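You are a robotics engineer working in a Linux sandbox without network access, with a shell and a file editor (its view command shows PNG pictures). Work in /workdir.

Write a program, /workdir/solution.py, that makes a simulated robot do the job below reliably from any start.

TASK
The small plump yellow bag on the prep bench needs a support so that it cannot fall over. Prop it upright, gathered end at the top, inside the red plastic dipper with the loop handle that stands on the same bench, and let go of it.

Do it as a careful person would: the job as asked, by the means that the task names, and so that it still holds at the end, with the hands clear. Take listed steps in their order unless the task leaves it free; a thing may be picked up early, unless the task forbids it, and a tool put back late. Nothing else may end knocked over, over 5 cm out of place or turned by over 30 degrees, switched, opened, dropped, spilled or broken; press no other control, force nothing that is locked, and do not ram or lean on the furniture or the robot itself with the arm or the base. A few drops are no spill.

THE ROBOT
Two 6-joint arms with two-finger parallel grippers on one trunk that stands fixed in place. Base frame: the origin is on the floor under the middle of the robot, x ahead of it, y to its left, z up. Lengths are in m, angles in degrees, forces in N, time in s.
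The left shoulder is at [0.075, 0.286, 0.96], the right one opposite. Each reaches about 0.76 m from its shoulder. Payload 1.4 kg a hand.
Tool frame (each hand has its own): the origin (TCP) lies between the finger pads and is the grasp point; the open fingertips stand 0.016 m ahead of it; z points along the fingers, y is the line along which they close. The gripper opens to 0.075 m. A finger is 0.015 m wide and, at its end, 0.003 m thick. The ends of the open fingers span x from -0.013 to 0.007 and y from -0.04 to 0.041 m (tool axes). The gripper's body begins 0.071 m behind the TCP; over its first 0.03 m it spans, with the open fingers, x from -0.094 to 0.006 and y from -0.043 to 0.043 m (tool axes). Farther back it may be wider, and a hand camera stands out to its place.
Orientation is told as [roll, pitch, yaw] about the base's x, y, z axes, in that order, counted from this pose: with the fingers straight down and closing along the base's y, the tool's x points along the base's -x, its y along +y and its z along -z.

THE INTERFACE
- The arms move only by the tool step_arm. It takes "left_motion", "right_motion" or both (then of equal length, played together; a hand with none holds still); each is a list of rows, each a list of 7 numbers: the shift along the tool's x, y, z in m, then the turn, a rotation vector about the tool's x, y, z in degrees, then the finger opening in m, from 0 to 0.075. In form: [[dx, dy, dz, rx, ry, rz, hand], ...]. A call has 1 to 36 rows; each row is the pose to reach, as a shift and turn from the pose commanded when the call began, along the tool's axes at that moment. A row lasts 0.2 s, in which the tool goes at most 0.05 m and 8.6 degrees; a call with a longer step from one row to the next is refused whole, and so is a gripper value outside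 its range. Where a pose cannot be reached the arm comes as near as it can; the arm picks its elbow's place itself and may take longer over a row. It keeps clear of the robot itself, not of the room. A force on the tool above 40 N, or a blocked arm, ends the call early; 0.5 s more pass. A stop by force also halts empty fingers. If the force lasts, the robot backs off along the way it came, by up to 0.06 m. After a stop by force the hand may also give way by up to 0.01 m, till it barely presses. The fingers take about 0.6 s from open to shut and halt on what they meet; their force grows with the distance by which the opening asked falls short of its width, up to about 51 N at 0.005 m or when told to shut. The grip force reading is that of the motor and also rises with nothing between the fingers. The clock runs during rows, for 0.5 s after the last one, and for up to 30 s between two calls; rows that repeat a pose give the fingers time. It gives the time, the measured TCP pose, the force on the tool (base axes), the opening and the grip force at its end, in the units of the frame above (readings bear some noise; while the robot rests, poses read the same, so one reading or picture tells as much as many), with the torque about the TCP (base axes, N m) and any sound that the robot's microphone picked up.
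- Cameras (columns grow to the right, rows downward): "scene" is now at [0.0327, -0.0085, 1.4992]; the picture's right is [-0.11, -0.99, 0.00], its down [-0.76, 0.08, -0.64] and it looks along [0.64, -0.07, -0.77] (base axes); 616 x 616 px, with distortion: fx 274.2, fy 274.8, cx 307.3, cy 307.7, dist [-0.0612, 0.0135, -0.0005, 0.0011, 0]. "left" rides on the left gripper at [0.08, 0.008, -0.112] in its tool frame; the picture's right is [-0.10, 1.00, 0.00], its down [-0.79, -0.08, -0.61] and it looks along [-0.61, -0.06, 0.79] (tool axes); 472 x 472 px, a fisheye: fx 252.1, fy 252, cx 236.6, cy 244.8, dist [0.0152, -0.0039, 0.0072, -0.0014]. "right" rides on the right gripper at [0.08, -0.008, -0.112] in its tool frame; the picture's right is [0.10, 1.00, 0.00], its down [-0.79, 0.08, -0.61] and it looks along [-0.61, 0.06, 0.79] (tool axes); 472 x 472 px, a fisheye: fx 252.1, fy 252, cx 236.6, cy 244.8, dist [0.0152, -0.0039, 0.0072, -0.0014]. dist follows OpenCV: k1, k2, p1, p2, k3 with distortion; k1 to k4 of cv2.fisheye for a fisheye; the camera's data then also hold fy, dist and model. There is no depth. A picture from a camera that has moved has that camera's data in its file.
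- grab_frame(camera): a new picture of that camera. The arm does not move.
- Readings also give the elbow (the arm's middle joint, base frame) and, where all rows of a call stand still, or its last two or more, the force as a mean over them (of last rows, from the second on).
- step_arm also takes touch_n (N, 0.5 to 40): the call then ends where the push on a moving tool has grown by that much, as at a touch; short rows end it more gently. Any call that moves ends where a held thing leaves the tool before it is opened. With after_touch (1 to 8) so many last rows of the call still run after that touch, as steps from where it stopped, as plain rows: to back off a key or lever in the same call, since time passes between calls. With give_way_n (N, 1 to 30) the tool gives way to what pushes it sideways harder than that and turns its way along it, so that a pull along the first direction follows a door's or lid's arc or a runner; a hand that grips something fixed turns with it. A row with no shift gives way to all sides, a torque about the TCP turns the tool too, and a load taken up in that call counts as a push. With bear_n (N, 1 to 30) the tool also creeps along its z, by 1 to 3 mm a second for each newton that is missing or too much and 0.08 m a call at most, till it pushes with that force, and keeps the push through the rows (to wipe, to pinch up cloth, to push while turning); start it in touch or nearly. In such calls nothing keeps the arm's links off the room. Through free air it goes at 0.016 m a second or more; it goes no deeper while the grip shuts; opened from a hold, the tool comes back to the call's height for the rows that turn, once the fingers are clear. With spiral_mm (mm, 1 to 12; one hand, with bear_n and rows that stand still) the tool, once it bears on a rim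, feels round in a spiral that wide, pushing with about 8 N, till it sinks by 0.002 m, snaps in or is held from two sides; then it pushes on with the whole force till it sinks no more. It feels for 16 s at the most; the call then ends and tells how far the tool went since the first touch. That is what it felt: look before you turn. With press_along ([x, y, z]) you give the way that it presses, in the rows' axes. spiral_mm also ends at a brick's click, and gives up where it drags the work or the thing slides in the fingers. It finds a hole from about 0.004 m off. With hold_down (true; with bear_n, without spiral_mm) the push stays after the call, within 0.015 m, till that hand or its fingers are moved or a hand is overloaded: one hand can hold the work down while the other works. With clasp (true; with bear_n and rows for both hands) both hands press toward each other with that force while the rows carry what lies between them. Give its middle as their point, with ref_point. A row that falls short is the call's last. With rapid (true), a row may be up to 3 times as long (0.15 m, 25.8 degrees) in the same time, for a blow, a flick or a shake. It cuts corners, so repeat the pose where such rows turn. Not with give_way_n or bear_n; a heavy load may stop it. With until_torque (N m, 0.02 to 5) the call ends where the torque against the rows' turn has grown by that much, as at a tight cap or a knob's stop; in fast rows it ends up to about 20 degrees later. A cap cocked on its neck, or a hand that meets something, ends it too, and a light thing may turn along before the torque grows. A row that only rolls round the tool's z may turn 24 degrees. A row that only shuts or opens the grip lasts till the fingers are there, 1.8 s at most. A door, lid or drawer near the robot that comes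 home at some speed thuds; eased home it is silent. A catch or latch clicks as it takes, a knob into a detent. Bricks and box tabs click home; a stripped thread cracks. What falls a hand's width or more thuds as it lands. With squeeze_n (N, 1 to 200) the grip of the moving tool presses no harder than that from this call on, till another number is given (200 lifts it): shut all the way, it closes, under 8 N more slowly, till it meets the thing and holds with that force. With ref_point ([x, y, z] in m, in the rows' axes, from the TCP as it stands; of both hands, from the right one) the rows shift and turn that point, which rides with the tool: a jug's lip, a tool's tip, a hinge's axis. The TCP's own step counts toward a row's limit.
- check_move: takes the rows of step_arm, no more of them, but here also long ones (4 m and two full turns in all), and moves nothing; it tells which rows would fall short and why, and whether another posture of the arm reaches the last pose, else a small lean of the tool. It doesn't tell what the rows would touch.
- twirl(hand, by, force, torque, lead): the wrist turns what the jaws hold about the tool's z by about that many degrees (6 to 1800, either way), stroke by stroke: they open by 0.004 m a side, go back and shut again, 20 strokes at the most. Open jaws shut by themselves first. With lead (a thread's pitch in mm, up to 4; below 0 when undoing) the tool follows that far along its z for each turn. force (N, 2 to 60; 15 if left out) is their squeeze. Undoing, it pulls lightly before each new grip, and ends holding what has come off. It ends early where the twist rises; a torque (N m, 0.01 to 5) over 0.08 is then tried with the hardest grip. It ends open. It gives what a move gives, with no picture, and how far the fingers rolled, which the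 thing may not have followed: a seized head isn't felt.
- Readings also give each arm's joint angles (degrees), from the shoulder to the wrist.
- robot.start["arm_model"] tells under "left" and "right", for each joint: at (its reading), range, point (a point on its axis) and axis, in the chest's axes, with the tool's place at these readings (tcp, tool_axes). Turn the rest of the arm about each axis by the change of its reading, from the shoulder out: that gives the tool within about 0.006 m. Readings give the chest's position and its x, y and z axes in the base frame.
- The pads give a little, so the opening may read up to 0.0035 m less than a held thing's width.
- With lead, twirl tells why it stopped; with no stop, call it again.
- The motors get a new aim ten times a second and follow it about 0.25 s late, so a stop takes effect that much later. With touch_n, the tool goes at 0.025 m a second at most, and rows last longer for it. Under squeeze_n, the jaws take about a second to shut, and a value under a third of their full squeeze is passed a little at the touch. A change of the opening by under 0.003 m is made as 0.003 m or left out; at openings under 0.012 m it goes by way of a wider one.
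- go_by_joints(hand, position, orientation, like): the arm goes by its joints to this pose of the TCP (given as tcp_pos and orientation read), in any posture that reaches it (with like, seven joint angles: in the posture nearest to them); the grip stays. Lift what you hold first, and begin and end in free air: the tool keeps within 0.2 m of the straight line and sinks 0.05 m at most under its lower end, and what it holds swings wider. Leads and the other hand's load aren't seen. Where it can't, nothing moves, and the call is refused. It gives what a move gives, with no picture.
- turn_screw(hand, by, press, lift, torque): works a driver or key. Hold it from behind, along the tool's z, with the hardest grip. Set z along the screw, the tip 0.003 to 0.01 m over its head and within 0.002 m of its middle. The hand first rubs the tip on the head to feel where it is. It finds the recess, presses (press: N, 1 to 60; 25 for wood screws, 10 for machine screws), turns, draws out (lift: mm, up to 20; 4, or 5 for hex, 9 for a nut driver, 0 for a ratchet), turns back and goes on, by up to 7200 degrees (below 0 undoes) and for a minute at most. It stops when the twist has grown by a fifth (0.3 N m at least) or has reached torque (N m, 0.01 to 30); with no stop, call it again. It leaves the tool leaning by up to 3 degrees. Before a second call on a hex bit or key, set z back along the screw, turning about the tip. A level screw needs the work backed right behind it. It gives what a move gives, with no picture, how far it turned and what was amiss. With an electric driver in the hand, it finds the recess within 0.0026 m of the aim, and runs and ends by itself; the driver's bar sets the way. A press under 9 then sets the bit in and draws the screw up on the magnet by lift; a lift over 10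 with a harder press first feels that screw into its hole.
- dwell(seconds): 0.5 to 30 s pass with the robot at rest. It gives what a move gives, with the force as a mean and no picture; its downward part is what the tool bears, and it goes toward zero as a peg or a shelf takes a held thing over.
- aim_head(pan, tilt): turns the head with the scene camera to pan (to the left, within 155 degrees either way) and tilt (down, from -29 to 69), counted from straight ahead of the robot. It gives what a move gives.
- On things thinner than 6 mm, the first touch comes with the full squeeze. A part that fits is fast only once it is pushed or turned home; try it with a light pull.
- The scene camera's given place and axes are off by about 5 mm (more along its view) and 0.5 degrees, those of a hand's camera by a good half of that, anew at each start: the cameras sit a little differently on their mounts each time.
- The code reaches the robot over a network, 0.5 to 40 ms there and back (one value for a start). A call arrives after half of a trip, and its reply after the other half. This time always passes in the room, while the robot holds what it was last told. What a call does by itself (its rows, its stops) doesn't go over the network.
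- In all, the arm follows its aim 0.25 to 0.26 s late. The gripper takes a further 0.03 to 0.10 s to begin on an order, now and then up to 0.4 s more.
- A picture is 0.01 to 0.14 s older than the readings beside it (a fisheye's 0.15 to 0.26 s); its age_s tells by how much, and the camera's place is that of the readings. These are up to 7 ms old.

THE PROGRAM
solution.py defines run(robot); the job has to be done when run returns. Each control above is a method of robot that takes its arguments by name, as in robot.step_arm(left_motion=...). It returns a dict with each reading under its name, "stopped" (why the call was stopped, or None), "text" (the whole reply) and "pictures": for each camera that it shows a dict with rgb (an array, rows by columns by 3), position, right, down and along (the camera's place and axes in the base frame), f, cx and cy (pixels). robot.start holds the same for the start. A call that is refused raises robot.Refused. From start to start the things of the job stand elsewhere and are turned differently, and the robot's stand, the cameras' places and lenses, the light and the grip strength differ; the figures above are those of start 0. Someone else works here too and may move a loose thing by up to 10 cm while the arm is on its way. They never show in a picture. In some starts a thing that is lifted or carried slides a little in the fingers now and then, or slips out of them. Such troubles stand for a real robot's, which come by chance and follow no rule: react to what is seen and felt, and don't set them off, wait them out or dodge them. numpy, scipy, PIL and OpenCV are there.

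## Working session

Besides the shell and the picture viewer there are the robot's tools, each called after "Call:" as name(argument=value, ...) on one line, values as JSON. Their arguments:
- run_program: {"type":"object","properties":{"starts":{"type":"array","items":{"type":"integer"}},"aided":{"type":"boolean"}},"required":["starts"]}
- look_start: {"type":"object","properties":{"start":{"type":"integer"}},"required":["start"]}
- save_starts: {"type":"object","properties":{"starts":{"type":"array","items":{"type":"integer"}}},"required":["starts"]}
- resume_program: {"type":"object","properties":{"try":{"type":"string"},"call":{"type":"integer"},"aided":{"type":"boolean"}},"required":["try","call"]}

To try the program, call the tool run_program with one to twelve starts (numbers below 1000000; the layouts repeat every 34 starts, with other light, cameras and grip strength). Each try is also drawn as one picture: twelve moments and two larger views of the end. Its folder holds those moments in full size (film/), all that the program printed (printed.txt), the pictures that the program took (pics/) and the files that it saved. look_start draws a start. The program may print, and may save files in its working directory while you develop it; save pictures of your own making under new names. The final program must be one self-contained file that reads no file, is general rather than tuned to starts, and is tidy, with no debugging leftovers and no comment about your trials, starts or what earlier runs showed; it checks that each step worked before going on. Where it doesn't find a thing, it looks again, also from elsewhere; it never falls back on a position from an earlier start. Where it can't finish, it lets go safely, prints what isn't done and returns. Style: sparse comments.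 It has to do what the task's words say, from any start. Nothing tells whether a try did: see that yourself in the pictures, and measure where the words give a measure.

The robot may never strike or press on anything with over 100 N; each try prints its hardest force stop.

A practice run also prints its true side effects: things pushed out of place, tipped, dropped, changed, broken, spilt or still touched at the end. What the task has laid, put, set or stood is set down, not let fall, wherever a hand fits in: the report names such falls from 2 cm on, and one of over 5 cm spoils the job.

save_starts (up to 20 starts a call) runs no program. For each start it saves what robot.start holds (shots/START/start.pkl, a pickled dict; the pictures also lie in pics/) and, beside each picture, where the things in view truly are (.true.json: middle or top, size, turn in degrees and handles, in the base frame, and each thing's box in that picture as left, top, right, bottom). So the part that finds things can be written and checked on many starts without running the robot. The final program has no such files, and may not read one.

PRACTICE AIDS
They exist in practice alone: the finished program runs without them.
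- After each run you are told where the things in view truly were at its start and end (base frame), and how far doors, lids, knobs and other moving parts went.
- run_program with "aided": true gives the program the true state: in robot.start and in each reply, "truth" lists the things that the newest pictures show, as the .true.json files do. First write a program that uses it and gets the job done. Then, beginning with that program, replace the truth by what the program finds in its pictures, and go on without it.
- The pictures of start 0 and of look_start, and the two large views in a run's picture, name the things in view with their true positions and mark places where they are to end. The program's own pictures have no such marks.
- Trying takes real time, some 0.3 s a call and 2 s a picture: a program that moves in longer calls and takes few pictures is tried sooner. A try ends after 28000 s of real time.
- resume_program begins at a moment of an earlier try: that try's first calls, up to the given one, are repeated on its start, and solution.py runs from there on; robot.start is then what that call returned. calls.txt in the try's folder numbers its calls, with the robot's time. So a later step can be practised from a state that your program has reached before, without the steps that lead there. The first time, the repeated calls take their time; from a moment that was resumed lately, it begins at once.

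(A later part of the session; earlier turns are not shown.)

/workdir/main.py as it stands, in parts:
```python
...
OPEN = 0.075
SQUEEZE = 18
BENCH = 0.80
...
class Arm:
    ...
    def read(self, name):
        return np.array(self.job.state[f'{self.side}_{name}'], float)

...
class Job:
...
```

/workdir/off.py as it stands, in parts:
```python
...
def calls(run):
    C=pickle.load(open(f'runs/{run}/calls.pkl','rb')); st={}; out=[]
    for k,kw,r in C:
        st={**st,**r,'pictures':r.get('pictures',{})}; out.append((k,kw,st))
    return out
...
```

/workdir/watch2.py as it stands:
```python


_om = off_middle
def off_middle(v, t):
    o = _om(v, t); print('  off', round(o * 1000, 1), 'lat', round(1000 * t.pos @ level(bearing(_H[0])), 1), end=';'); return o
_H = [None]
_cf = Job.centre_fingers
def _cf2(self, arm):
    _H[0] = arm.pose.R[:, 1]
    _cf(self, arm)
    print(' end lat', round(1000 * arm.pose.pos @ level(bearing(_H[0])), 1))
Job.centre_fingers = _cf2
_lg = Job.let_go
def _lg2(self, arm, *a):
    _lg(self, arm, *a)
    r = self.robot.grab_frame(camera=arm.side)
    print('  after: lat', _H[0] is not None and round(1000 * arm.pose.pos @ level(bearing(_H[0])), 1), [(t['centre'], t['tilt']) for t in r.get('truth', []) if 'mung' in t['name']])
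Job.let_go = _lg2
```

View /workdir/v/m1.png

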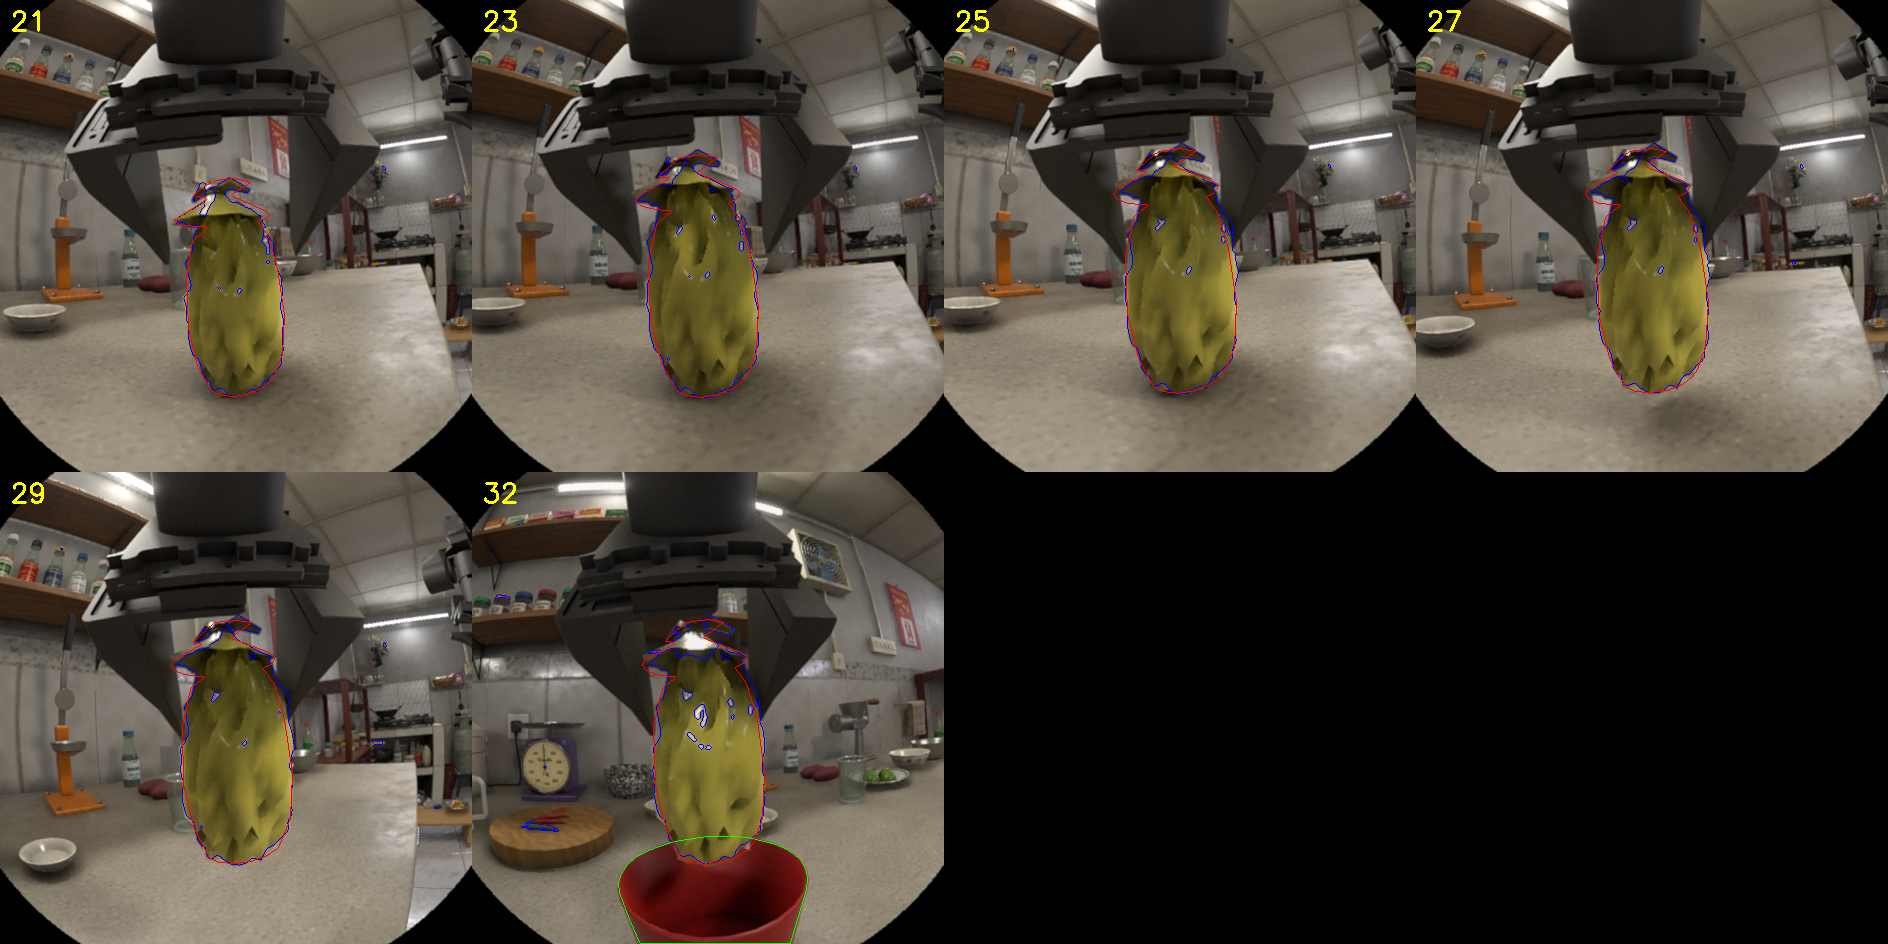

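```bash
cd /workdir && diff main_v3.py main.py; cat > watch3.py <<'E'


SQUEEZE = 200
_td = Job.touch_down
def _td2(self, arm, *a):
    r = self.robot.grab_frame(camera=arm.side)
    print('  held: op', arm.read('opening'), 'grip', arm.read('grasp_force'), [t['tilt'] for t in r.get('truth', []) if 'mung' in t['name']])
    return _td(self, arm, *a)
Job.touch_down = _td2
E
cat main.py watch3.py dbg.py > solution.py
```

```text
406a407,417
> def off_middle(view, tool):
>     """How far the bag's top stands from the middle between the open fingers, along their closing line."""
>     found = blobs(view.yellow & ~view.hidden, 5, 150)
>     if not found:
>         return 0.0
>     across = np.linspace(-OPEN / 2, OPEN / 2, 76)
>     plane = tool.pos + across[:, None, None] * tool.R[:, 1] + np.arange(-0.012, 0.04, 0.001)[:, None] * UP
>     covered = across[(view.sample(found[0], plane) > 0.5).sum(1) > 1]
>     return covered[[0, -1]].mean() if len(covered) > 15 else 0.0
> 
> 
955c966,967
<         if self.holds(arm) and stands(bag := compose(arm.pose, arm.held)):
---
>         upright = self.holds(arm) and stands(bag := compose(arm.pose, arm.held))
>         if upright:
964a977,978
>         if upright:
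>             self.centre_fingers(arm)
965a980,986
> 
>     def centre_fingers(self, arm):
>         for _ in range(3):
>             aside = off_middle(arm.look(), arm.pose)
>             if abs(aside) < 0.003:
>                 break
>             arm.move(moved(arm.pose, np.clip(aside, -0.008, 0.008) * arm.pose.R[:, 1]), 0.006)
```

Call:
run_program(starts=[23,85,30,31], aided=true)

```text
start 23: the program ran to its end; ended at 80 s after 59 calls; force stops 0; side effects: none; picture: runs/053_start23/film.png
truly, at the start (base frame, m): mung bean packet middle [0.516, -0.188, 0.857], turned 27.0 degrees; dipper top [0.602, 0.119, 0.804], turned -110.0 degrees; water dipper middle [0.594, 0.096, 0.845], turned -110.0 degrees
truly, at the end (base frame, m): mung bean packet middle [0.614, 0.123, 0.861], turned 57.0 degrees; dipper top [0.602, 0.119, 0.804], turned -110.0 degrees
truly, parts that move: spoon drawer slides from 0 (shut) to 315 (open) mm: 0 at the start, 0 to 0 on the way, 0 at the end; chopstick drawer slides from 0 (shut) to 315 (open) mm: 0 at the start, 0 to 0 on the way, 0 at the end
10 plan stands [ 0.51 -0.19] right h 14 l 60 0.081 askew 14 None
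  held: op 0.0485 grip 49.3 [1]
inspect 3.0

start 85: the program ran to its end; ended at 87 s after 66 calls; force stops 0; side effects: none; picture: runs/053_start85/film.png
truly, at the start (base frame, m): mung bean packet middle [0.63, -0.089, 0.857], turned 97.0 degrees; water dipper middle [0.637, 0.139, 0.845], turned -23.0 degrees
truly, at the end (base frame, m): mung bean packet middle [0.625, 0.167, 0.861], turned 159.0 degrees; dipper top [0.625, 0.154, 0.804], turned -16.0 degrees
truly, parts that move: spoon drawer slides from 0 (shut) to 315 (open) mm: 0 at the start, 0 to 0 on the way, 0 at the end
11 plan stands [ 0.64 -0.09] left h -49 l 60 0.081 askew 28 None
  held: op 0.0491 grip 51.3 [12]
inspect 3.9

start 30: the program ran to its end; ended at 78 s after 66 calls; force stops 0; side effects: none; picture: runs/053_start30/film.png
truly, at the start (base frame, m): mung bean packet middle [0.6, -0.075, 0.857], turned 64.0 degrees; water dipper middle [0.517, 0.165, 0.845], turned 112.0 degrees
truly, at the end (base frame, m): mung bean packet middle [0.535, 0.151, 0.861], turned 59.0 degrees; dipper top [0.526, 0.143, 0.804], turned 112.0 degrees; water dipper middle [0.517, 0.165, 0.845], turned 112.0 degrees
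truly, parts that move: spoon drawer slides from 0 (shut) to 315 (open) mm: 0 at the start, 0 to 0 on the way, 0 at the end
11 plan stands [ 0.6  -0.07] right h 48 l 55 0.079 askew 15 None
  held: op 0.0525 grip 59.7 [2]
inspect 3.1

start 31: the program ran to its end; ended at 86 s after 65 calls; force stops 0; side effects: none; picture: runs/053_start31/film.png
truly, at the start (base frame, m): mung bean packet middle [0.6, -0.098, 0.857], turned -151.0 degrees; water dipper middle [0.582, 0.134, 0.845], turned -135.0 degrees
truly, at the end (base frame, m): mung bean packet middle [0.61, 0.152, 0.861], turned -164.0 degrees; dipper top [0.599, 0.151, 0.804], turned -135.0 degrees; water dipper middle [0.582, 0.134, 0.845], turned -135.0 degrees
truly, parts that move: spoon drawer slides from 0 (shut) to 315 (open) mm: 0 at the start, 0 to 0 on the way, 0 at the end
11 plan stands [ 0.6  -0.09] left h -1 l 60 0.081 askew 30 None
  held: op 0.0513 grip 58.3 [2]
inspect 4.8
```

```bash
cd /workdir && sed -i 's/^SQUEEZE = 18$/SQUEEZE = 25/' main.py && sed -i '/^SQUEEZE/d' watch3.py && grep -n "^SQUEEZE" main.py && cat main.py watch2.py watch3.py dbg.py > solution.py
```

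```text
18:SQUEEZE = 25
```

Call:
run_program(starts=[85,125,28,22,4,9,18,8,15,2,17,26], aided=true)

```text
start 85: the program ran to its end; ended at 84 s after 63 calls; force stops 0; side effects: none; picture: runs/054_start85/film.png
truly, at the start (base frame, m): mung bean packet middle [0.63, -0.089, 0.857], turned 97.0 degrees; water dipper middle [0.637, 0.139, 0.845], turned -23.0 degrees
truly, at the end (base frame, m): mung bean packet middle [0.619, 0.141, 0.861], turned 134.0 degrees; dipper top [0.615, 0.148, 0.804], turned -23.0 degrees
truly, parts that move: spoon drawer slides from 0 (shut) to 315 (open) mm: 0 at the start, 0 to 0 on the way, 0 at the end
11 plan stands [ 0.64 -0.09] left h -49 l 60 0.081 askew 28 None
  held: op 0.0585 grip 21.3 [1]
  off 2.5 lat 287.9; end lat 287.9
  after: lat 290.0 [([0.619, 0.141, 0.861], 0)]
inspect 3.9

start 125: the program ran to its end; ended at 142 s after 116 calls; force stops 0; side effects: none; picture: runs/054_start125/film.png
truly, at the start (base frame, m): mung bean packet middle [0.516, -0.188, 0.857], turned 27.0 degrees; water dipper middle [0.594, 0.096, 0.845], turned -110.0 degrees
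truly, at the end (base frame, m): mung bean packet middle [0.609, 0.114, 0.861], turned -20.0 degrees; dipper top [0.602, 0.119, 0.804], turned -110.0 degrees
truly, parts that move: spoon drawer slides from 0 (shut) to 315 (open) mm: 0 at the start, 0 to 0 on the way, 0 at the end; chopstick drawer slides from 0 (shut) to 315 (open) mm: 0 at the start, 0 to 0 on the way, 0 at the end
11 plan stands [ 0.53 -0.18] right h 15 l 50 0.066 askew 14 [ 0.55 -0.08  0.87]
  held: op 0.0544 grip 24.7 [2]
  off -5.0 lat 175.6;  off -2.5 lat 168.7; end lat 168.7
  after: lat 167.1 [([0.546, -0.08, 0.857], 0)]
57 plan stands [ 0.57 -0.07] left h -11 l 45 0.076 askew 12 None
  held: op 0.0531 grip 20.6 [2]
  off -1.0 lat 291.0; end lat 291.0
  after: lat 290.4 [([0.609, 0.114, 0.861], 0)]
inspect 3.0

start 28: the program ran to its end; ended at 99 s after 75 calls; force stops 0; side effects: none; picture: runs/054_start28/film.png
truly, at the start (base frame, m): mung bean packet middle [0.642, -0.207, 0.857], turned 103.0 degrees; water dipper middle [0.586, 0.069, 0.845], turned -29.0 degrees
truly, at the end (base frame, m): mung bean packet middle [0.566, 0.083, 0.861], turned -157.0 degrees; dipper top [0.565, 0.081, 0.804], turned -29.0 degrees
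truly, parts that move: spoon drawer slides from 0 (shut) to 315 (open) mm: 0 at the start, 0 to 0 on the way, 0 at the end; utensil drawer slides from 0 (shut) to 315 (open) mm: 0 at the start, 0 to 0 on the way, 0 at the end
11 plan stands [ 0.65 -0.22] right h -47 l 50 0.077 askew 27 None
  held: op 0.0503 grip 24.1 [5]
  off 5.0 lat -294.7;  off 3.5 lat -292.1;  off 1.5 lat -288.0; end lat -288.0
  after: lat -286.3 [([0.566, 0.083, 0.861], 0)]
inspect 3.7

start 22: the program ran to its end; ended at 73 s after 62 calls; force stops 0; side effects: none; picture: runs/054_start22/film.png
truly, at the start (base frame, m): mung bean packet middle [0.622, -0.033, 0.857], turned -94.0 degrees; dipper top [0.543, 0.157, 0.804], turned -177.0 degrees; water dipper middle [0.519, 0.155, 0.845], turned -177.0 degrees
truly, at the end (base frame, m): mung bean packet middle [0.549, 0.162, 0.861], turned -107.0 degrees; dipper top [0.543, 0.157, 0.804], turned -177.0 degrees; water dipper middle [0.519, 0.155, 0.845], turned -177.0 degrees
truly, parts that move: spoon drawer slides from 0 (shut) to 315 (open) mm: 0 at the start, 0 to 0 on the way, 0 at the end
11 plan stands [ 0.63 -0.04] right h 60 l 60 0.081 askew 15 None
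  held: op 0.051 grip 21.6 [3]
  off 4.0 lat -247.9;  off 4.0 lat -244.6;  off 0.5 lat -239.8; end lat -239.8
  after: lat -240.0 [([0.549, 0.162, 0.861], 0)]
inspect 4.3

start 4: the program ran to its end; ended at 81 s after 66 calls; force stops 0; side effects: none; picture: runs/054_start4/film.png
truly, at the start (base frame, m): mung bean packet middle [0.51, -0.067, 0.857], turned -146.0 degrees; water dipper middle [0.577, 0.086, 0.845], turned -4.0 degrees
truly, at the end (base frame, m): mung bean packet middle [0.559, 0.09, 0.861], turned -135.0 degrees; dipper top [0.553, 0.088, 0.804], turned -4.0 degrees
truly, parts that move: spoon drawer slides from 0 (shut) to 315 (open) mm: 0 at the start, 0 to 0 on the way, 0 at the end
11 plan stands [ 0.51 -0.06] right h 28 l 50 0.077 askew 1 None
  held: op 0.0507 grip 23.5 [3]
  off 1.5 lat -276.3; end lat -276.3
  after: lat -275.8 [([0.559, 0.09, 0.861], 0)]
inspect 2.3

start 9: the program ran to its end; ended at 85 s after 61 calls; force stops 0; side effects: none; picture: runs/054_start9/film.png
truly, at the start (base frame, m): mung bean packet middle [0.556, -0.084, 0.857], turned -155.0 degrees; water dipper middle [0.611, 0.108, 0.845], turned 117.0 degrees
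truly, at the end (base frame, m): mung bean packet middle [0.63, 0.082, 0.861], turned -180.0 degrees; dipper top [0.622, 0.087, 0.804], turned 117.0 degrees
truly, parts that move: spoon drawer slides from 0 (shut) to 315 (open) mm: 0 at the start, 0 to 0 on the way, 0 at the end; utensil drawer slides from 0 (shut) to 315 (open) mm: 0 at the start, 0 to 0 on the way, 0 at the end
11 plan stands [ 0.56 -0.08] left h 3 l 50 0.077 askew 16 None
  held: op 0.0525 grip 21.3 [2]
  off 1.5 lat 311.4; end lat 311.4
  after: lat 311.2 [([0.63, 0.082, 0.861], 0)]
inspect 2.1

start 18: the program ran to its end; ended at 80 s after 64 calls; force stops 0; side effects: none; picture: runs/054_start18/film.png
truly, at the start (base frame, m): mung bean packet middle [0.593, -0.132, 0.857], turned -166.0 degrees; water dipper middle [0.576, 0.114, 0.845], turned 69.0 degrees
truly, at the end (base frame, m): mung bean packet middle [0.573, 0.098, 0.861], turned -145.0 degrees; dipper top [0.567, 0.092, 0.804], turned 69.0 degrees
truly, parts that move: spoon drawer slides from 0 (shut) to 315 (open) mm: 0 at the start, 0 to 0 on the way, 0 at the end; utensil drawer slides from 0 (shut) to 315 (open) mm: 0 at the start, 0 to 0 on the way, 0 at the end
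11 plan stands [ 0.59 -0.13] right h 18 l 50 0.077 askew 3 None
  held: op 0.0521 grip 22.3 [1]
  off 3.5 lat -288.1;  off 2.5 lat -285.7; end lat -285.7
  after: lat -284.3 [([0.573, 0.098, 0.861], 0)]
inspect 1.2

start 8: the program ran to its end; ended at 81 s after 65 calls; force stops 0; side effects: none; picture: runs/054_start8/film.png
truly, at the start (base frame, m): mung bean packet middle [0.623, -0.154, 0.857], turned -165.0 degrees; water dipper middle [0.534, 0.113, 0.845], turned 148.0 degrees
truly, at the end (base frame, m): mung bean packet middle [0.567, 0.111, 0.861], turned -141.0 degrees; dipper top [0.554, 0.101, 0.804], turned 148.0 degrees; water dipper middle [0.534, 0.113, 0.845], turned 148.0 degrees
truly, parts that move: spoon drawer slides from 0 (shut) to 315 (open) mm: 0 at the start, 0 to 0 on the way, 0 at the end; utensil drawer slides from 0 (shut) to 315 (open) mm: 0 at the start, 0 to 0 on the way, 0 at the end
11 plan stands [ 0.64 -0.16] right h 13 l 50 0.077 askew 1 None
  held: op 0.0518 grip 25.4 [1]
  off 5.5 lat -239.3;  off 6.0 lat -237.3;  off 2.0 lat -231.8; end lat -231.8
  after: lat -232.0 [([0.567, 0.111, 0.861], 0)]
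inspect 0.9

start 15: the program ran to its end; ended at 76 s after 61 calls; force stops 0; side effects: none; picture: runs/054_start15/film.png
truly, at the start (base frame, m): mung bean packet middle [0.653, -0.203, 0.857], turned -124.0 degrees; dipper top [0.525, 0.103, 0.804], turned 28.0 degrees; water dipper middle [0.546, 0.114, 0.845], turned 28.0 degrees
truly, at the end (base frame, m): mung bean packet middle [0.531, 0.11, 0.861], turned -127.0 degrees; dipper top [0.525, 0.103, 0.804], turned 28.0 degrees; water dipper middle [0.546, 0.114, 0.845], turned 28.0 degrees
truly, parts that move: spoon drawer slides from 0 (shut) to 315 (open) mm: 0 at the start, 0 to 0 on the way, 0 at the end; utensil drawer slides from 0 (shut) to 315 (open) mm: 0 at the start, 0 to 0 on the way, 0 at the end
11 plan stands [ 0.66 -0.19] right h 45 l 50 0.077 askew 13 None
  held: op 0.051 grip 21.6 [1]
  off -0.5 lat -272.2; end lat -272.2
  after: lat -272.7 [([0.531, 0.11, 0.861], 0)]
inspect 2.4

start 2: the program ran to its end; ended at 76 s after 60 calls; force stops 0; side effects: none; picture: runs/054_start2/film.png
truly, at the start (base frame, m): mung bean packet middle [0.631, -0.185, 0.857], turned -25.0 degrees; water dipper middle [0.522, 0.07, 0.845], turned -77.0 degrees
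truly, at the end (base frame, m): mung bean packet middle [0.524, 0.098, 0.861], turned 15.0 degrees; dipper top [0.516, 0.093, 0.804], turned -77.0 degrees; water dipper middle [0.522, 0.07, 0.845], turned -77.0 degrees
truly, parts that move: spoon drawer slides from 0 (shut) to 315 (open) mm: 0 at the start, 0 to 0 on the way, 0 at the end; utensil drawer slides from 0 (shut) to 315 (open) mm: 0 at the start, 0 to 0 on the way, 0 at the end
11 plan stands [ 0.63 -0.19] right h 1 l 45 0.076 askew 16 None
  held: op 0.0538 grip 26.1 [4]
  off -1.0 lat -257.4; end lat -257.4
  after: lat -258.0 [([0.524, 0.098, 0.861], 0)]
inspect 2.0

start 17: the program ran to its end; ended at 86 s after 63 calls; force stops 0; side effects: none; picture: runs/054_start17/film.png
truly, at the start (base frame, m): mung bean packet middle [0.63, -0.089, 0.857], turned 97.0 degrees; water dipper middle [0.637, 0.139, 0.845], turned -23.0 degrees
truly, at the end (base frame, m): mung bean packet middle [0.62, 0.148, 0.861], turned 161.0 degrees; dipper top [0.615, 0.148, 0.804], turned -23.0 degrees
truly, parts that move: spoon drawer slides from 0 (shut) to 315 (open) mm: 0 at the start, 0 to 0 on the way, 0 at the end
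11 plan stands [ 0.64 -0.09] left h -54 l 60 0.081 askew 23 None
  held: op 0.0501 grip 20.9 [6]
  off 2.0 lat 286.6; end lat 286.6
  after: lat 288.8 [([0.62, 0.148, 0.861], 0)]
inspect 3.4

start 26: the program ran to its end; ended at 84 s after 65 calls; force stops 0; side effects: none; picture: runs/054_start26/film.png
truly, at the start (base frame, m): mung bean packet middle [0.697, -0.239, 0.857], turned 109.0 degrees; water dipper middle [0.55, 0.077, 0.845], turned -45.0 degrees
truly, at the end (base frame, m): mung bean packet middle [0.538, 0.098, 0.861], turned -171.0 degrees; dipper top [0.533, 0.094, 0.804], turned -45.0 degrees
truly, parts that move: spoon drawer slides from 0 (shut) to 315 (open) mm: 0 at the start, 0 to 0 on the way, 0 at the end; utensil drawer slides from 0 (shut) to 315 (open) mm: 0 at the start, 0 to 0 on the way, 0 at the end
11 plan stands [ 0.71 -0.25] right h -40 l 60 0.081 askew 18 None
  held: op 0.0585 grip 21.7 [2]
  off 4.5 lat -266.7;  off 3.0 lat -263.0;  off 0.0 lat -259.3; end lat -259.3
  after: lat -259.6 [([0.538, 0.098, 0.861], 0)]
inspect 4.6
```

```bash
cd /workdir && cp main.py solution.py && python3 -m py_compile solution.py && wc -l solution.py && grep -n "print(\|open(\|pickle\|truth" solution.py; ls runs | grep -c "start50[0-9][0-9]"
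```

```text
1120 solution.py
1116:            print(f'Not done: the bag does not stand upright in the dipper; {problem}.')
0
```

Call:
run_program(starts=[32,33,5001,5002,5003,5004,5005,5006,5007,5008,5009,5010])

```text
start 32: the program ran to its end; ended at 144 s after 106 calls; force stops 0; side effects: none; picture: runs/055_start32/film.png
truly, at the start (base frame, m): mung bean packet middle [0.58, -0.222, 0.857], turned -177.0 degrees; water dipper middle [0.595, 0.114, 0.845], turned -178.0 degrees
truly, at the end (base frame, m): mung bean packet middle [0.63, 0.111, 0.861], turned 165.0 degrees; dipper top [0.619, 0.115, 0.804], turned -178.0 degrees
truly, parts that move: spoon drawer slides from 0 (shut) to 315 (open) mm: 0 at the start, 0 to 0 on the way, 0 at the end; utensil drawer slides from 0 (shut) to 315 (open) mm: 0 at the start, 0 to 0 on the way, 0 at the end

start 33: the program ran to its end; ended at 74 s after 55 calls; force stops 0; side effects: none; picture: runs/055_start33/film.png
truly, at the start (base frame, m): mung bean packet middle [0.594, -0.07, 0.857], turned 77.0 degrees; dipper top [0.549, 0.118, 0.804], turned -68.0 degrees; water dipper middle [0.558, 0.096, 0.845], turned -68.0 degrees
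truly, at the end (base frame, m): mung bean packet middle [0.56, 0.125, 0.861], turned 45.0 degrees; dipper top [0.549, 0.118, 0.804], turned -68.0 degrees; water dipper middle [0.558, 0.096, 0.845], turned -68.0 degrees
truly, parts that move: spoon drawer slides from 0 (shut) to 315 (open) mm: 0 at the start, 0 to 0 on the way, 0 at the end

start 5001: the program ran to its end; ended at 83 s after 58 calls; force stops 0; side effects: none; picture: runs/055_start5001/film.png
truly, at the start (base frame, m): mung bean packet middle [0.516, -0.061, 0.857], turned 155.0 degrees; water dipper middle [0.599, 0.124, 0.845], turned 89.0 degrees
truly, at the end (base frame, m): mung bean packet middle [0.608, 0.098, 0.861], turned 168.0 degrees; dipper top [0.599, 0.101, 0.804], turned 89.0 degrees
truly, parts that move: spoon drawer slides from 0 (shut) to 315 (open) mm: 0 at the start, 0 to 0 on the way, 0 at the end

start 5002: the program ran to its end; ended at 79 s after 61 calls; force stops 0; side effects: none; picture: runs/055_start5002/film.png
truly, at the start (base frame, m): mung bean packet middle [0.51, -0.067, 0.857], turned -146.0 degrees; water dipper middle [0.577, 0.086, 0.845], turned -4.0 degrees
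truly, at the end (base frame, m): mung bean packet middle [0.565, 0.098, 0.861], turned -134.0 degrees; dipper top [0.553, 0.088, 0.804], turned -4.0 degrees
truly, parts that move: spoon drawer slides from 0 (shut) to 315 (open) mm: 0 at the start, 0 to 0 on the way, 0 at the end

start 5003: the program ran to its end; ended at 81 s after 62 calls; force stops 0; side effects: none; picture: runs/055_start5003/film.png
truly, at the start (base frame, m): mung bean packet middle [0.508, -0.113, 0.857], turned -96.0 degrees; water dipper middle [0.551, 0.164, 0.845], turned 66.0 degrees
truly, at the end (base frame, m): mung bean packet middle [0.548, 0.151, 0.861], turned -119.0 degrees; dipper top [0.541, 0.143, 0.804], turned 66.0 degrees; water dipper middle [0.551, 0.164, 0.845], turned 66.0 degrees
truly, parts that move: spoon drawer slides from 0 (shut) to 315 (open) mm: 0 at the start, 0 to 0 on the way, 0 at the end; utensil drawer slides from 0 (shut) to 315 (open) mm: 0 at the start, 0 to 0 on the way, 0 at the end

start 5004: the program ran to its end; ended at 81 s after 63 calls; force stops 0; side effects: none; picture: runs/055_start5004/film.png
truly, at the start (base frame, m): mung bean packet middle [0.626, -0.229, 0.857], turned -127.0 degrees; dipper top [0.557, 0.127, 0.804], turned -71.0 degrees; water dipper middle [0.565, 0.104, 0.845], turned -71.0 degrees
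truly, at the end (base frame, m): mung bean packet middle [0.556, 0.138, 0.861], turned -121.0 degrees; dipper top [0.557, 0.127, 0.804], turned -71.0 degrees; water dipper middle [0.565, 0.104, 0.845], turned -71.0 degrees
truly, parts that move: spoon drawer slides from 0 (shut) to 315 (open) mm: 0 at the start, 0 to 0 on the way, 0 at the end; utensil drawer slides from 0 (shut) to 315 (open) mm: 0 at the start, 0 to 0 on the way, 0 at the end

start 5005: the program ran to its end; ended at 89 s after 64 calls; force stops 0; side effects: none; picture: runs/055_start5005/film.png
truly, at the start (base frame, m): mung bean packet middle [0.508, -0.139, 0.857], turned -53.0 degrees; dipper top [0.577, 0.026, 0.804], turned 147.0 degrees; water dipper middle [0.557, 0.039, 0.845], turned 147.0 degrees
truly, at the end (base frame, m): mung bean packet middle [0.584, 0.016, 0.861], turned -21.0 degrees; dipper top [0.577, 0.026, 0.804], turned 147.0 degrees
truly, parts that move: spoon drawer slides from 0 (shut) to 315 (open) mm: 0 at the start, 0 to 0 on the way, 0 at the end

start 5006: the program ran to its end; ended at 80 s after 61 calls; force stops 0; side effects: none; picture: runs/055_start5006/film.png
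truly, at the start (base frame, m): mung bean packet middle [0.623, -0.154, 0.857], turned -165.0 degrees; water dipper middle [0.534, 0.113, 0.845], turned 148.0 degrees
truly, at the end (base frame, m): mung bean packet middle [0.558, 0.109, 0.861], turned -142.0 degrees; dipper top [0.554, 0.101, 0.804], turned 148.0 degrees; water dipper middle [0.534, 0.113, 0.845], turned 148.0 degrees
truly, parts that move: spoon drawer slides from 0 (shut) to 315 (open) mm: 0 at the start, 0 to 0 on the way, 0 at the end; utensil drawer slides from 0 (shut) to 315 (open) mm: 0 at the start, 0 to 0 on the way, 0 at the end

start 5007: the program ran to its end; ended at 79 s after 59 calls; force stops 0; side effects: none; picture: runs/055_start5007/film.png
truly, at the start (base frame, m): mung bean packet middle [0.556, -0.084, 0.857], turned -155.0 degrees; water dipper middle [0.611, 0.108, 0.845], turned 117.0 degrees
truly, at the end (base frame, m): mung bean packet middle [0.633, 0.098, 0.861], turned -140.0 degrees; dipper top [0.622, 0.087, 0.804], turned 117.0 degrees
truly, parts that move: spoon drawer slides from 0 (shut) to 315 (open) mm: 0 at the start, 0 to 0 on the way, 0 at the end; utensil drawer slides from 0 (shut) to 315 (open) mm: 0 at the start, 0 to 0 on the way, 0 at the end

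start 5008: the program ran to its end; ended at 83 s after 59 calls; force stops 0; side effects: none; picture: runs/055_start5008/film.png
truly, at the start (base frame, m): mung bean packet middle [0.585, -0.105, 0.857], turned 35.0 degrees; dipper top [0.629, 0.163, 0.804], turned -175.0 degrees; water dipper middle [0.605, 0.161, 0.845], turned -175.0 degrees
truly, at the end (base frame, m): mung bean packet middle [0.637, 0.156, 0.861], turned 24.0 degrees; dipper top [0.629, 0.163, 0.804], turned -175.0 degrees; water dipper middle [0.605, 0.161, 0.845], turned -175.0 degrees
truly, parts that move: spoon drawer slides from 0 (shut) to 315 (open) mm: 0 at the start, 0 to 0 on the way, 0 at the end; utensil drawer slides from 0 (shut) to 315 (open) mm: 0 at the start, 0 to 0 on the way, 0 at the end

start 5009: the program ran to its end; ended at 159 s after 110 calls; force stops 0; side effects: none; picture: runs/055_start5009/film.png
truly, at the start (base frame, m): mung bean packet middle [0.689, -0.054, 0.857], turned 175.0 degrees; dipper top [0.585, 0.154, 0.804], turned -107.0 degrees; water dipper middle [0.578, 0.131, 0.845], turned -107.0 degrees
truly, at the end (base frame, m): mung bean packet middle [0.588, 0.148, 0.861], turned 167.0 degrees; dipper top [0.585, 0.154, 0.804], turned -107.0 degrees; water dipper middle [0.578, 0.131, 0.845], turned -107.0 degrees
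truly, parts that move: spoon drawer slides from 0 (shut) to 315 (open) mm: 0 at the start, 0 to 0 on the way, 0 at the end; chopstick drawer slides from 0 (shut) to 315 (open) mm: 0 at the start, 0 to 0 on the way, 0 at the end

start 5010: the program ran to its end; ended at 79 s after 63 calls; force stops 0; side effects: none; picture: runs/055_start5010/film.png
truly, at the start (base frame, m): mung bean packet middle [0.536, -0.18, 0.857], turned 177.0 degrees; water dipper middle [0.564, 0.092, 0.845], turned 13.0 degrees
truly, at the end (base frame, m): mung bean packet middle [0.534, 0.097, 0.861], turned -151.0 degrees; dipper top [0.54, 0.089, 0.804], turned 13.0 degrees; water dipper middle [0.563, 0.094, 0.845], turned 13.0 degrees
truly, parts that move: spoon drawer slides from 0 (shut) to 315 (open) mm: 0 at the start, 0 to 0 on the way, 0 at the end; utensil drawer slides from 0 (shut) to 315 (open) mm: 0 at the start, 0 to 0 on the way, 0 at the end
```

```bash
cd /workdir && cmp main.py solution.py && wc -c runs/055_*/printed.txt | tail -1 && python3 - <<'E'
import cv2, glob, numpy as np, os
ims=[]
for d in sorted(glob.glob('runs/055_start*')):
    f=[p for p in sorted(glob.glob(d+'/pics/*.png')) if 'scene' not in p][-1]
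    im=cv2.resize(cv2.imread(f)[::-1,::-1][190:440,110:360],(380,380),interpolation=cv2.INTER_CUBIC)
    cv2.putText(im,d.split('start')[1],(8,28),0,0.9,(0,255,255),2); ims.append(im)
    print(d, ''.join({'step_arm':'s','grab_frame':'g','aim_head':'h'}.get(l.split()[3],'?') for l in open(d+'/calls.txt')))
cv2.imwrite('v/final.png',np.vstack([np.hstack(ims[i:i+4]) for i in (0,4,8)]))
E
```

```text
0 total
runs/055_start32 sgsghgsgsggsggsgsgsgsgsgsgssssssssssssssssssgsssgsgsggsssggsgsgsgsgsgsgsgsgsgsggsgsgsgsgsssssssssgsssgsgss
runs/055_start33 sgsghgsgsggsggsgsgsgsgsgsgsggsgsgsgsgsssssssssgsssgsgss
runs/055_start5001 sgsghgsgsggsssggsgsgsgsgsgsgsggsgsgsgsgssssssssssgsssgsgss
runs/055_start5002 sgsghgsgsggsggsgsgsgsgsgsgsgsgsggsgsgsgsgsssssssgsgsgsssgsgss
runs/055_start5003 sgsghgsgsggsggsgsgsgsgsgsgsggsgsgsgsgssssssssssssgsgsgsssgsgss
runs/055_start5004 sgsghgsgsggsggsgsgsgsgsgsgsggsgsgsgsgsssssssssssssgsgsgsssgsgss
runs/055_start5005 sgsghgsgsggsssggsgsgsgsgsgsgsgsggsgsgsgsgssssssssssssgsgsssgsgss
runs/055_start5006 sgsghgsgsggsggsgsgsgsgsgsgsggsgsgsgsgssssssssssgsgsgssssgsgss
runs/055_start5007 sgsghgsgsggsggsgsgsgsgsgsgsggsgsgsgsgsgsssssssgsgsgsssgsgss
runs/055_start5008 sgsghgsgsggsssggsgsgsgsgsgsgsggsgsgsgsgsssssssssssgsssgsgss
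runs/055_start5009 sgsghgsgsggsssggsgsgsgsgsgsgsgsgssssssssssssssssssssgsssgsgsggsggsgsgsgsgsgsgsggsgsgsgsgsssssssssssssgsssgsgss
runs/055_start5010 sgsghgsgsggsggsgsgsgsgsgsgsgsggsgsgsgsgssssssssssgsgsgssssgsgss
```

View /workdir/v/final.png

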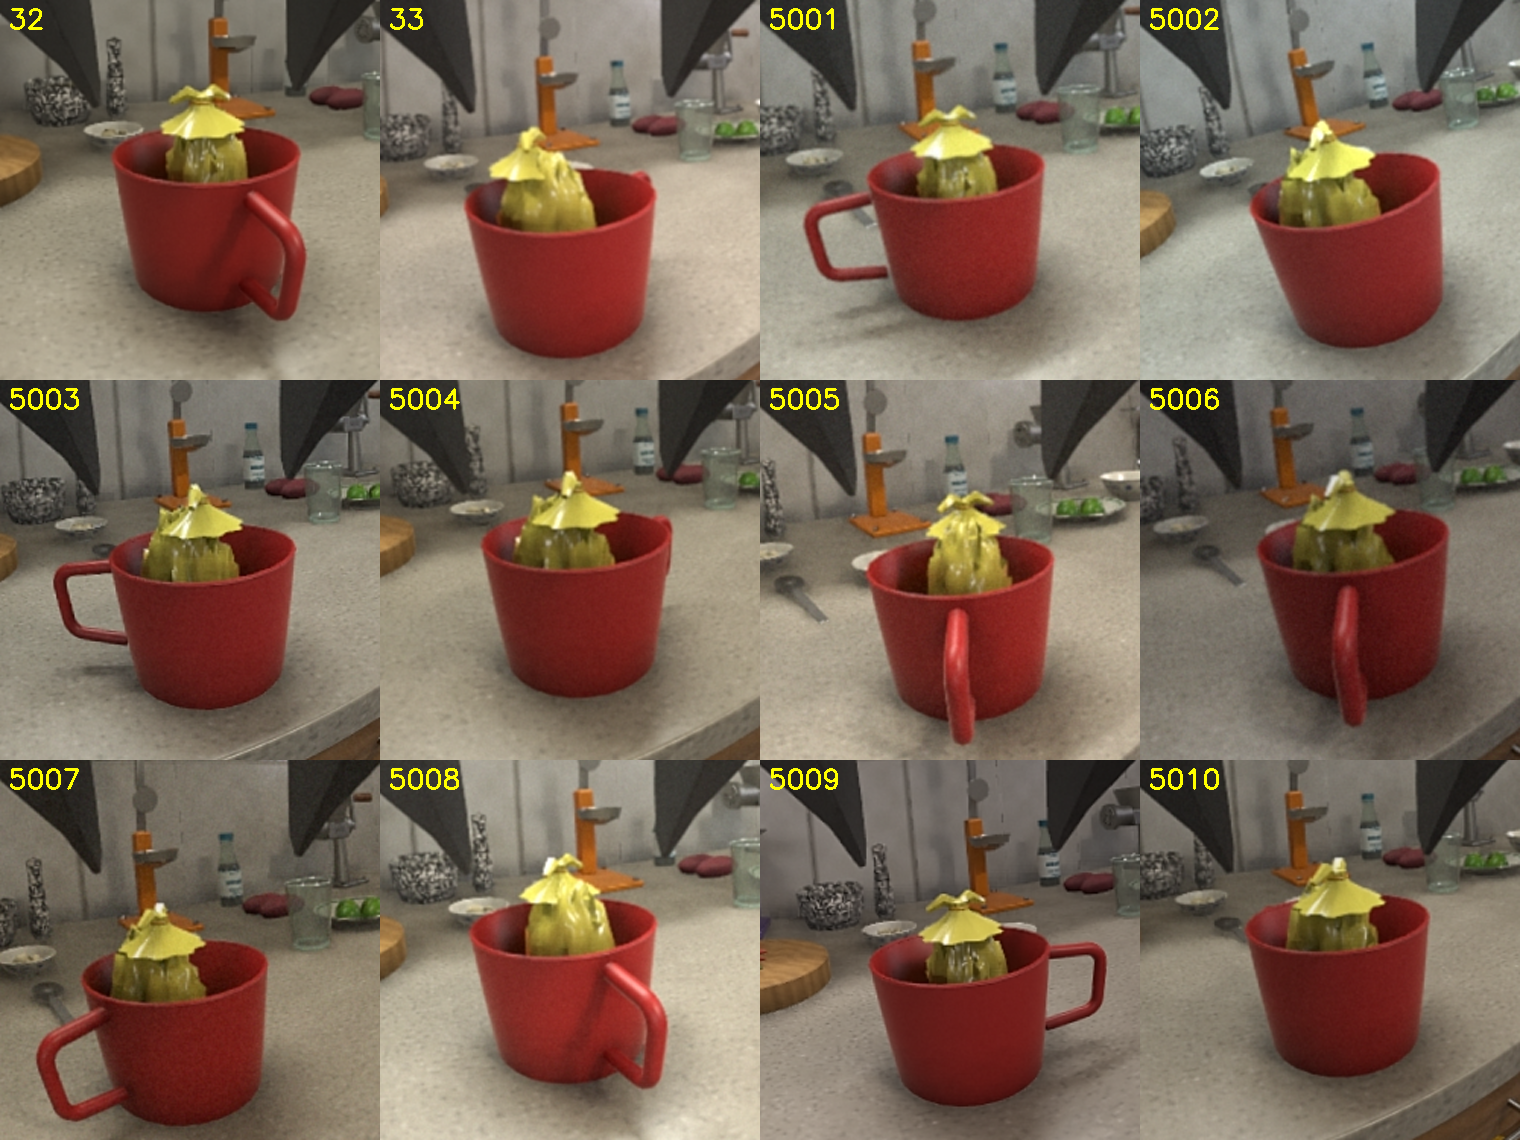

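View /workdir/runs/055_start32/film.png

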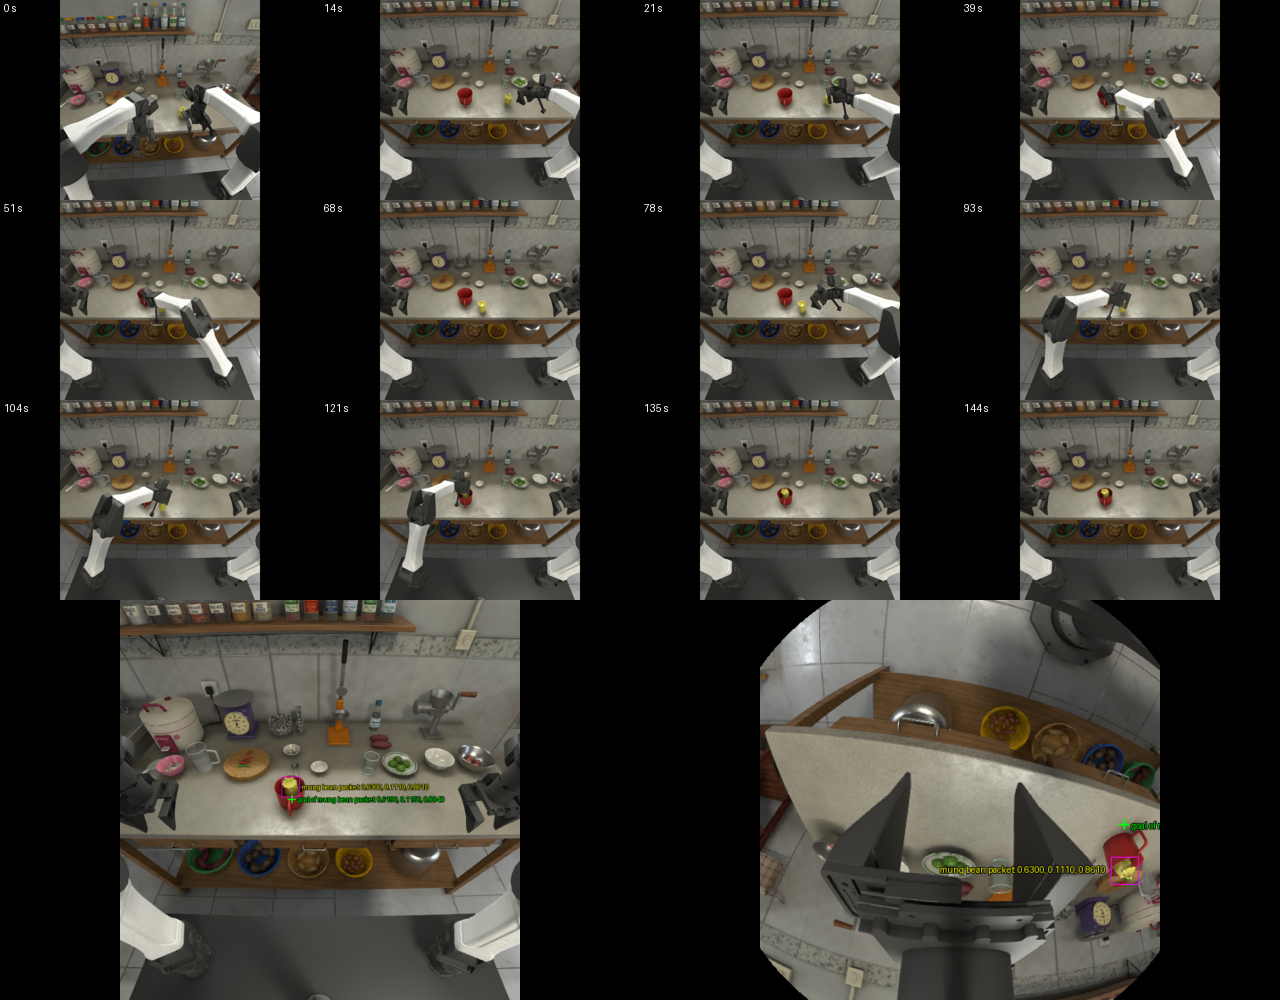

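View /workdir/runs/055_start5009/film.png

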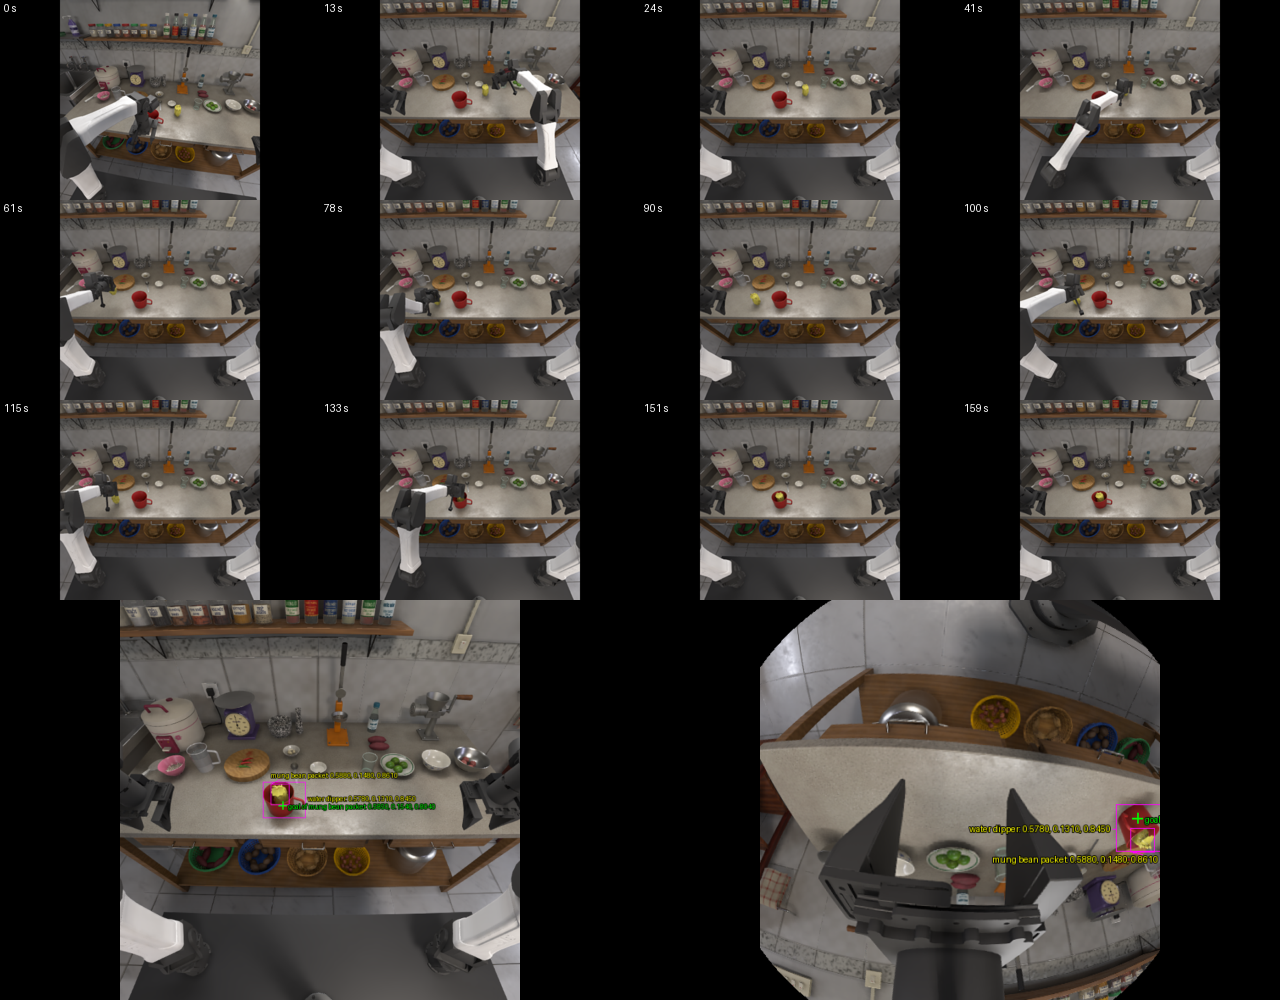

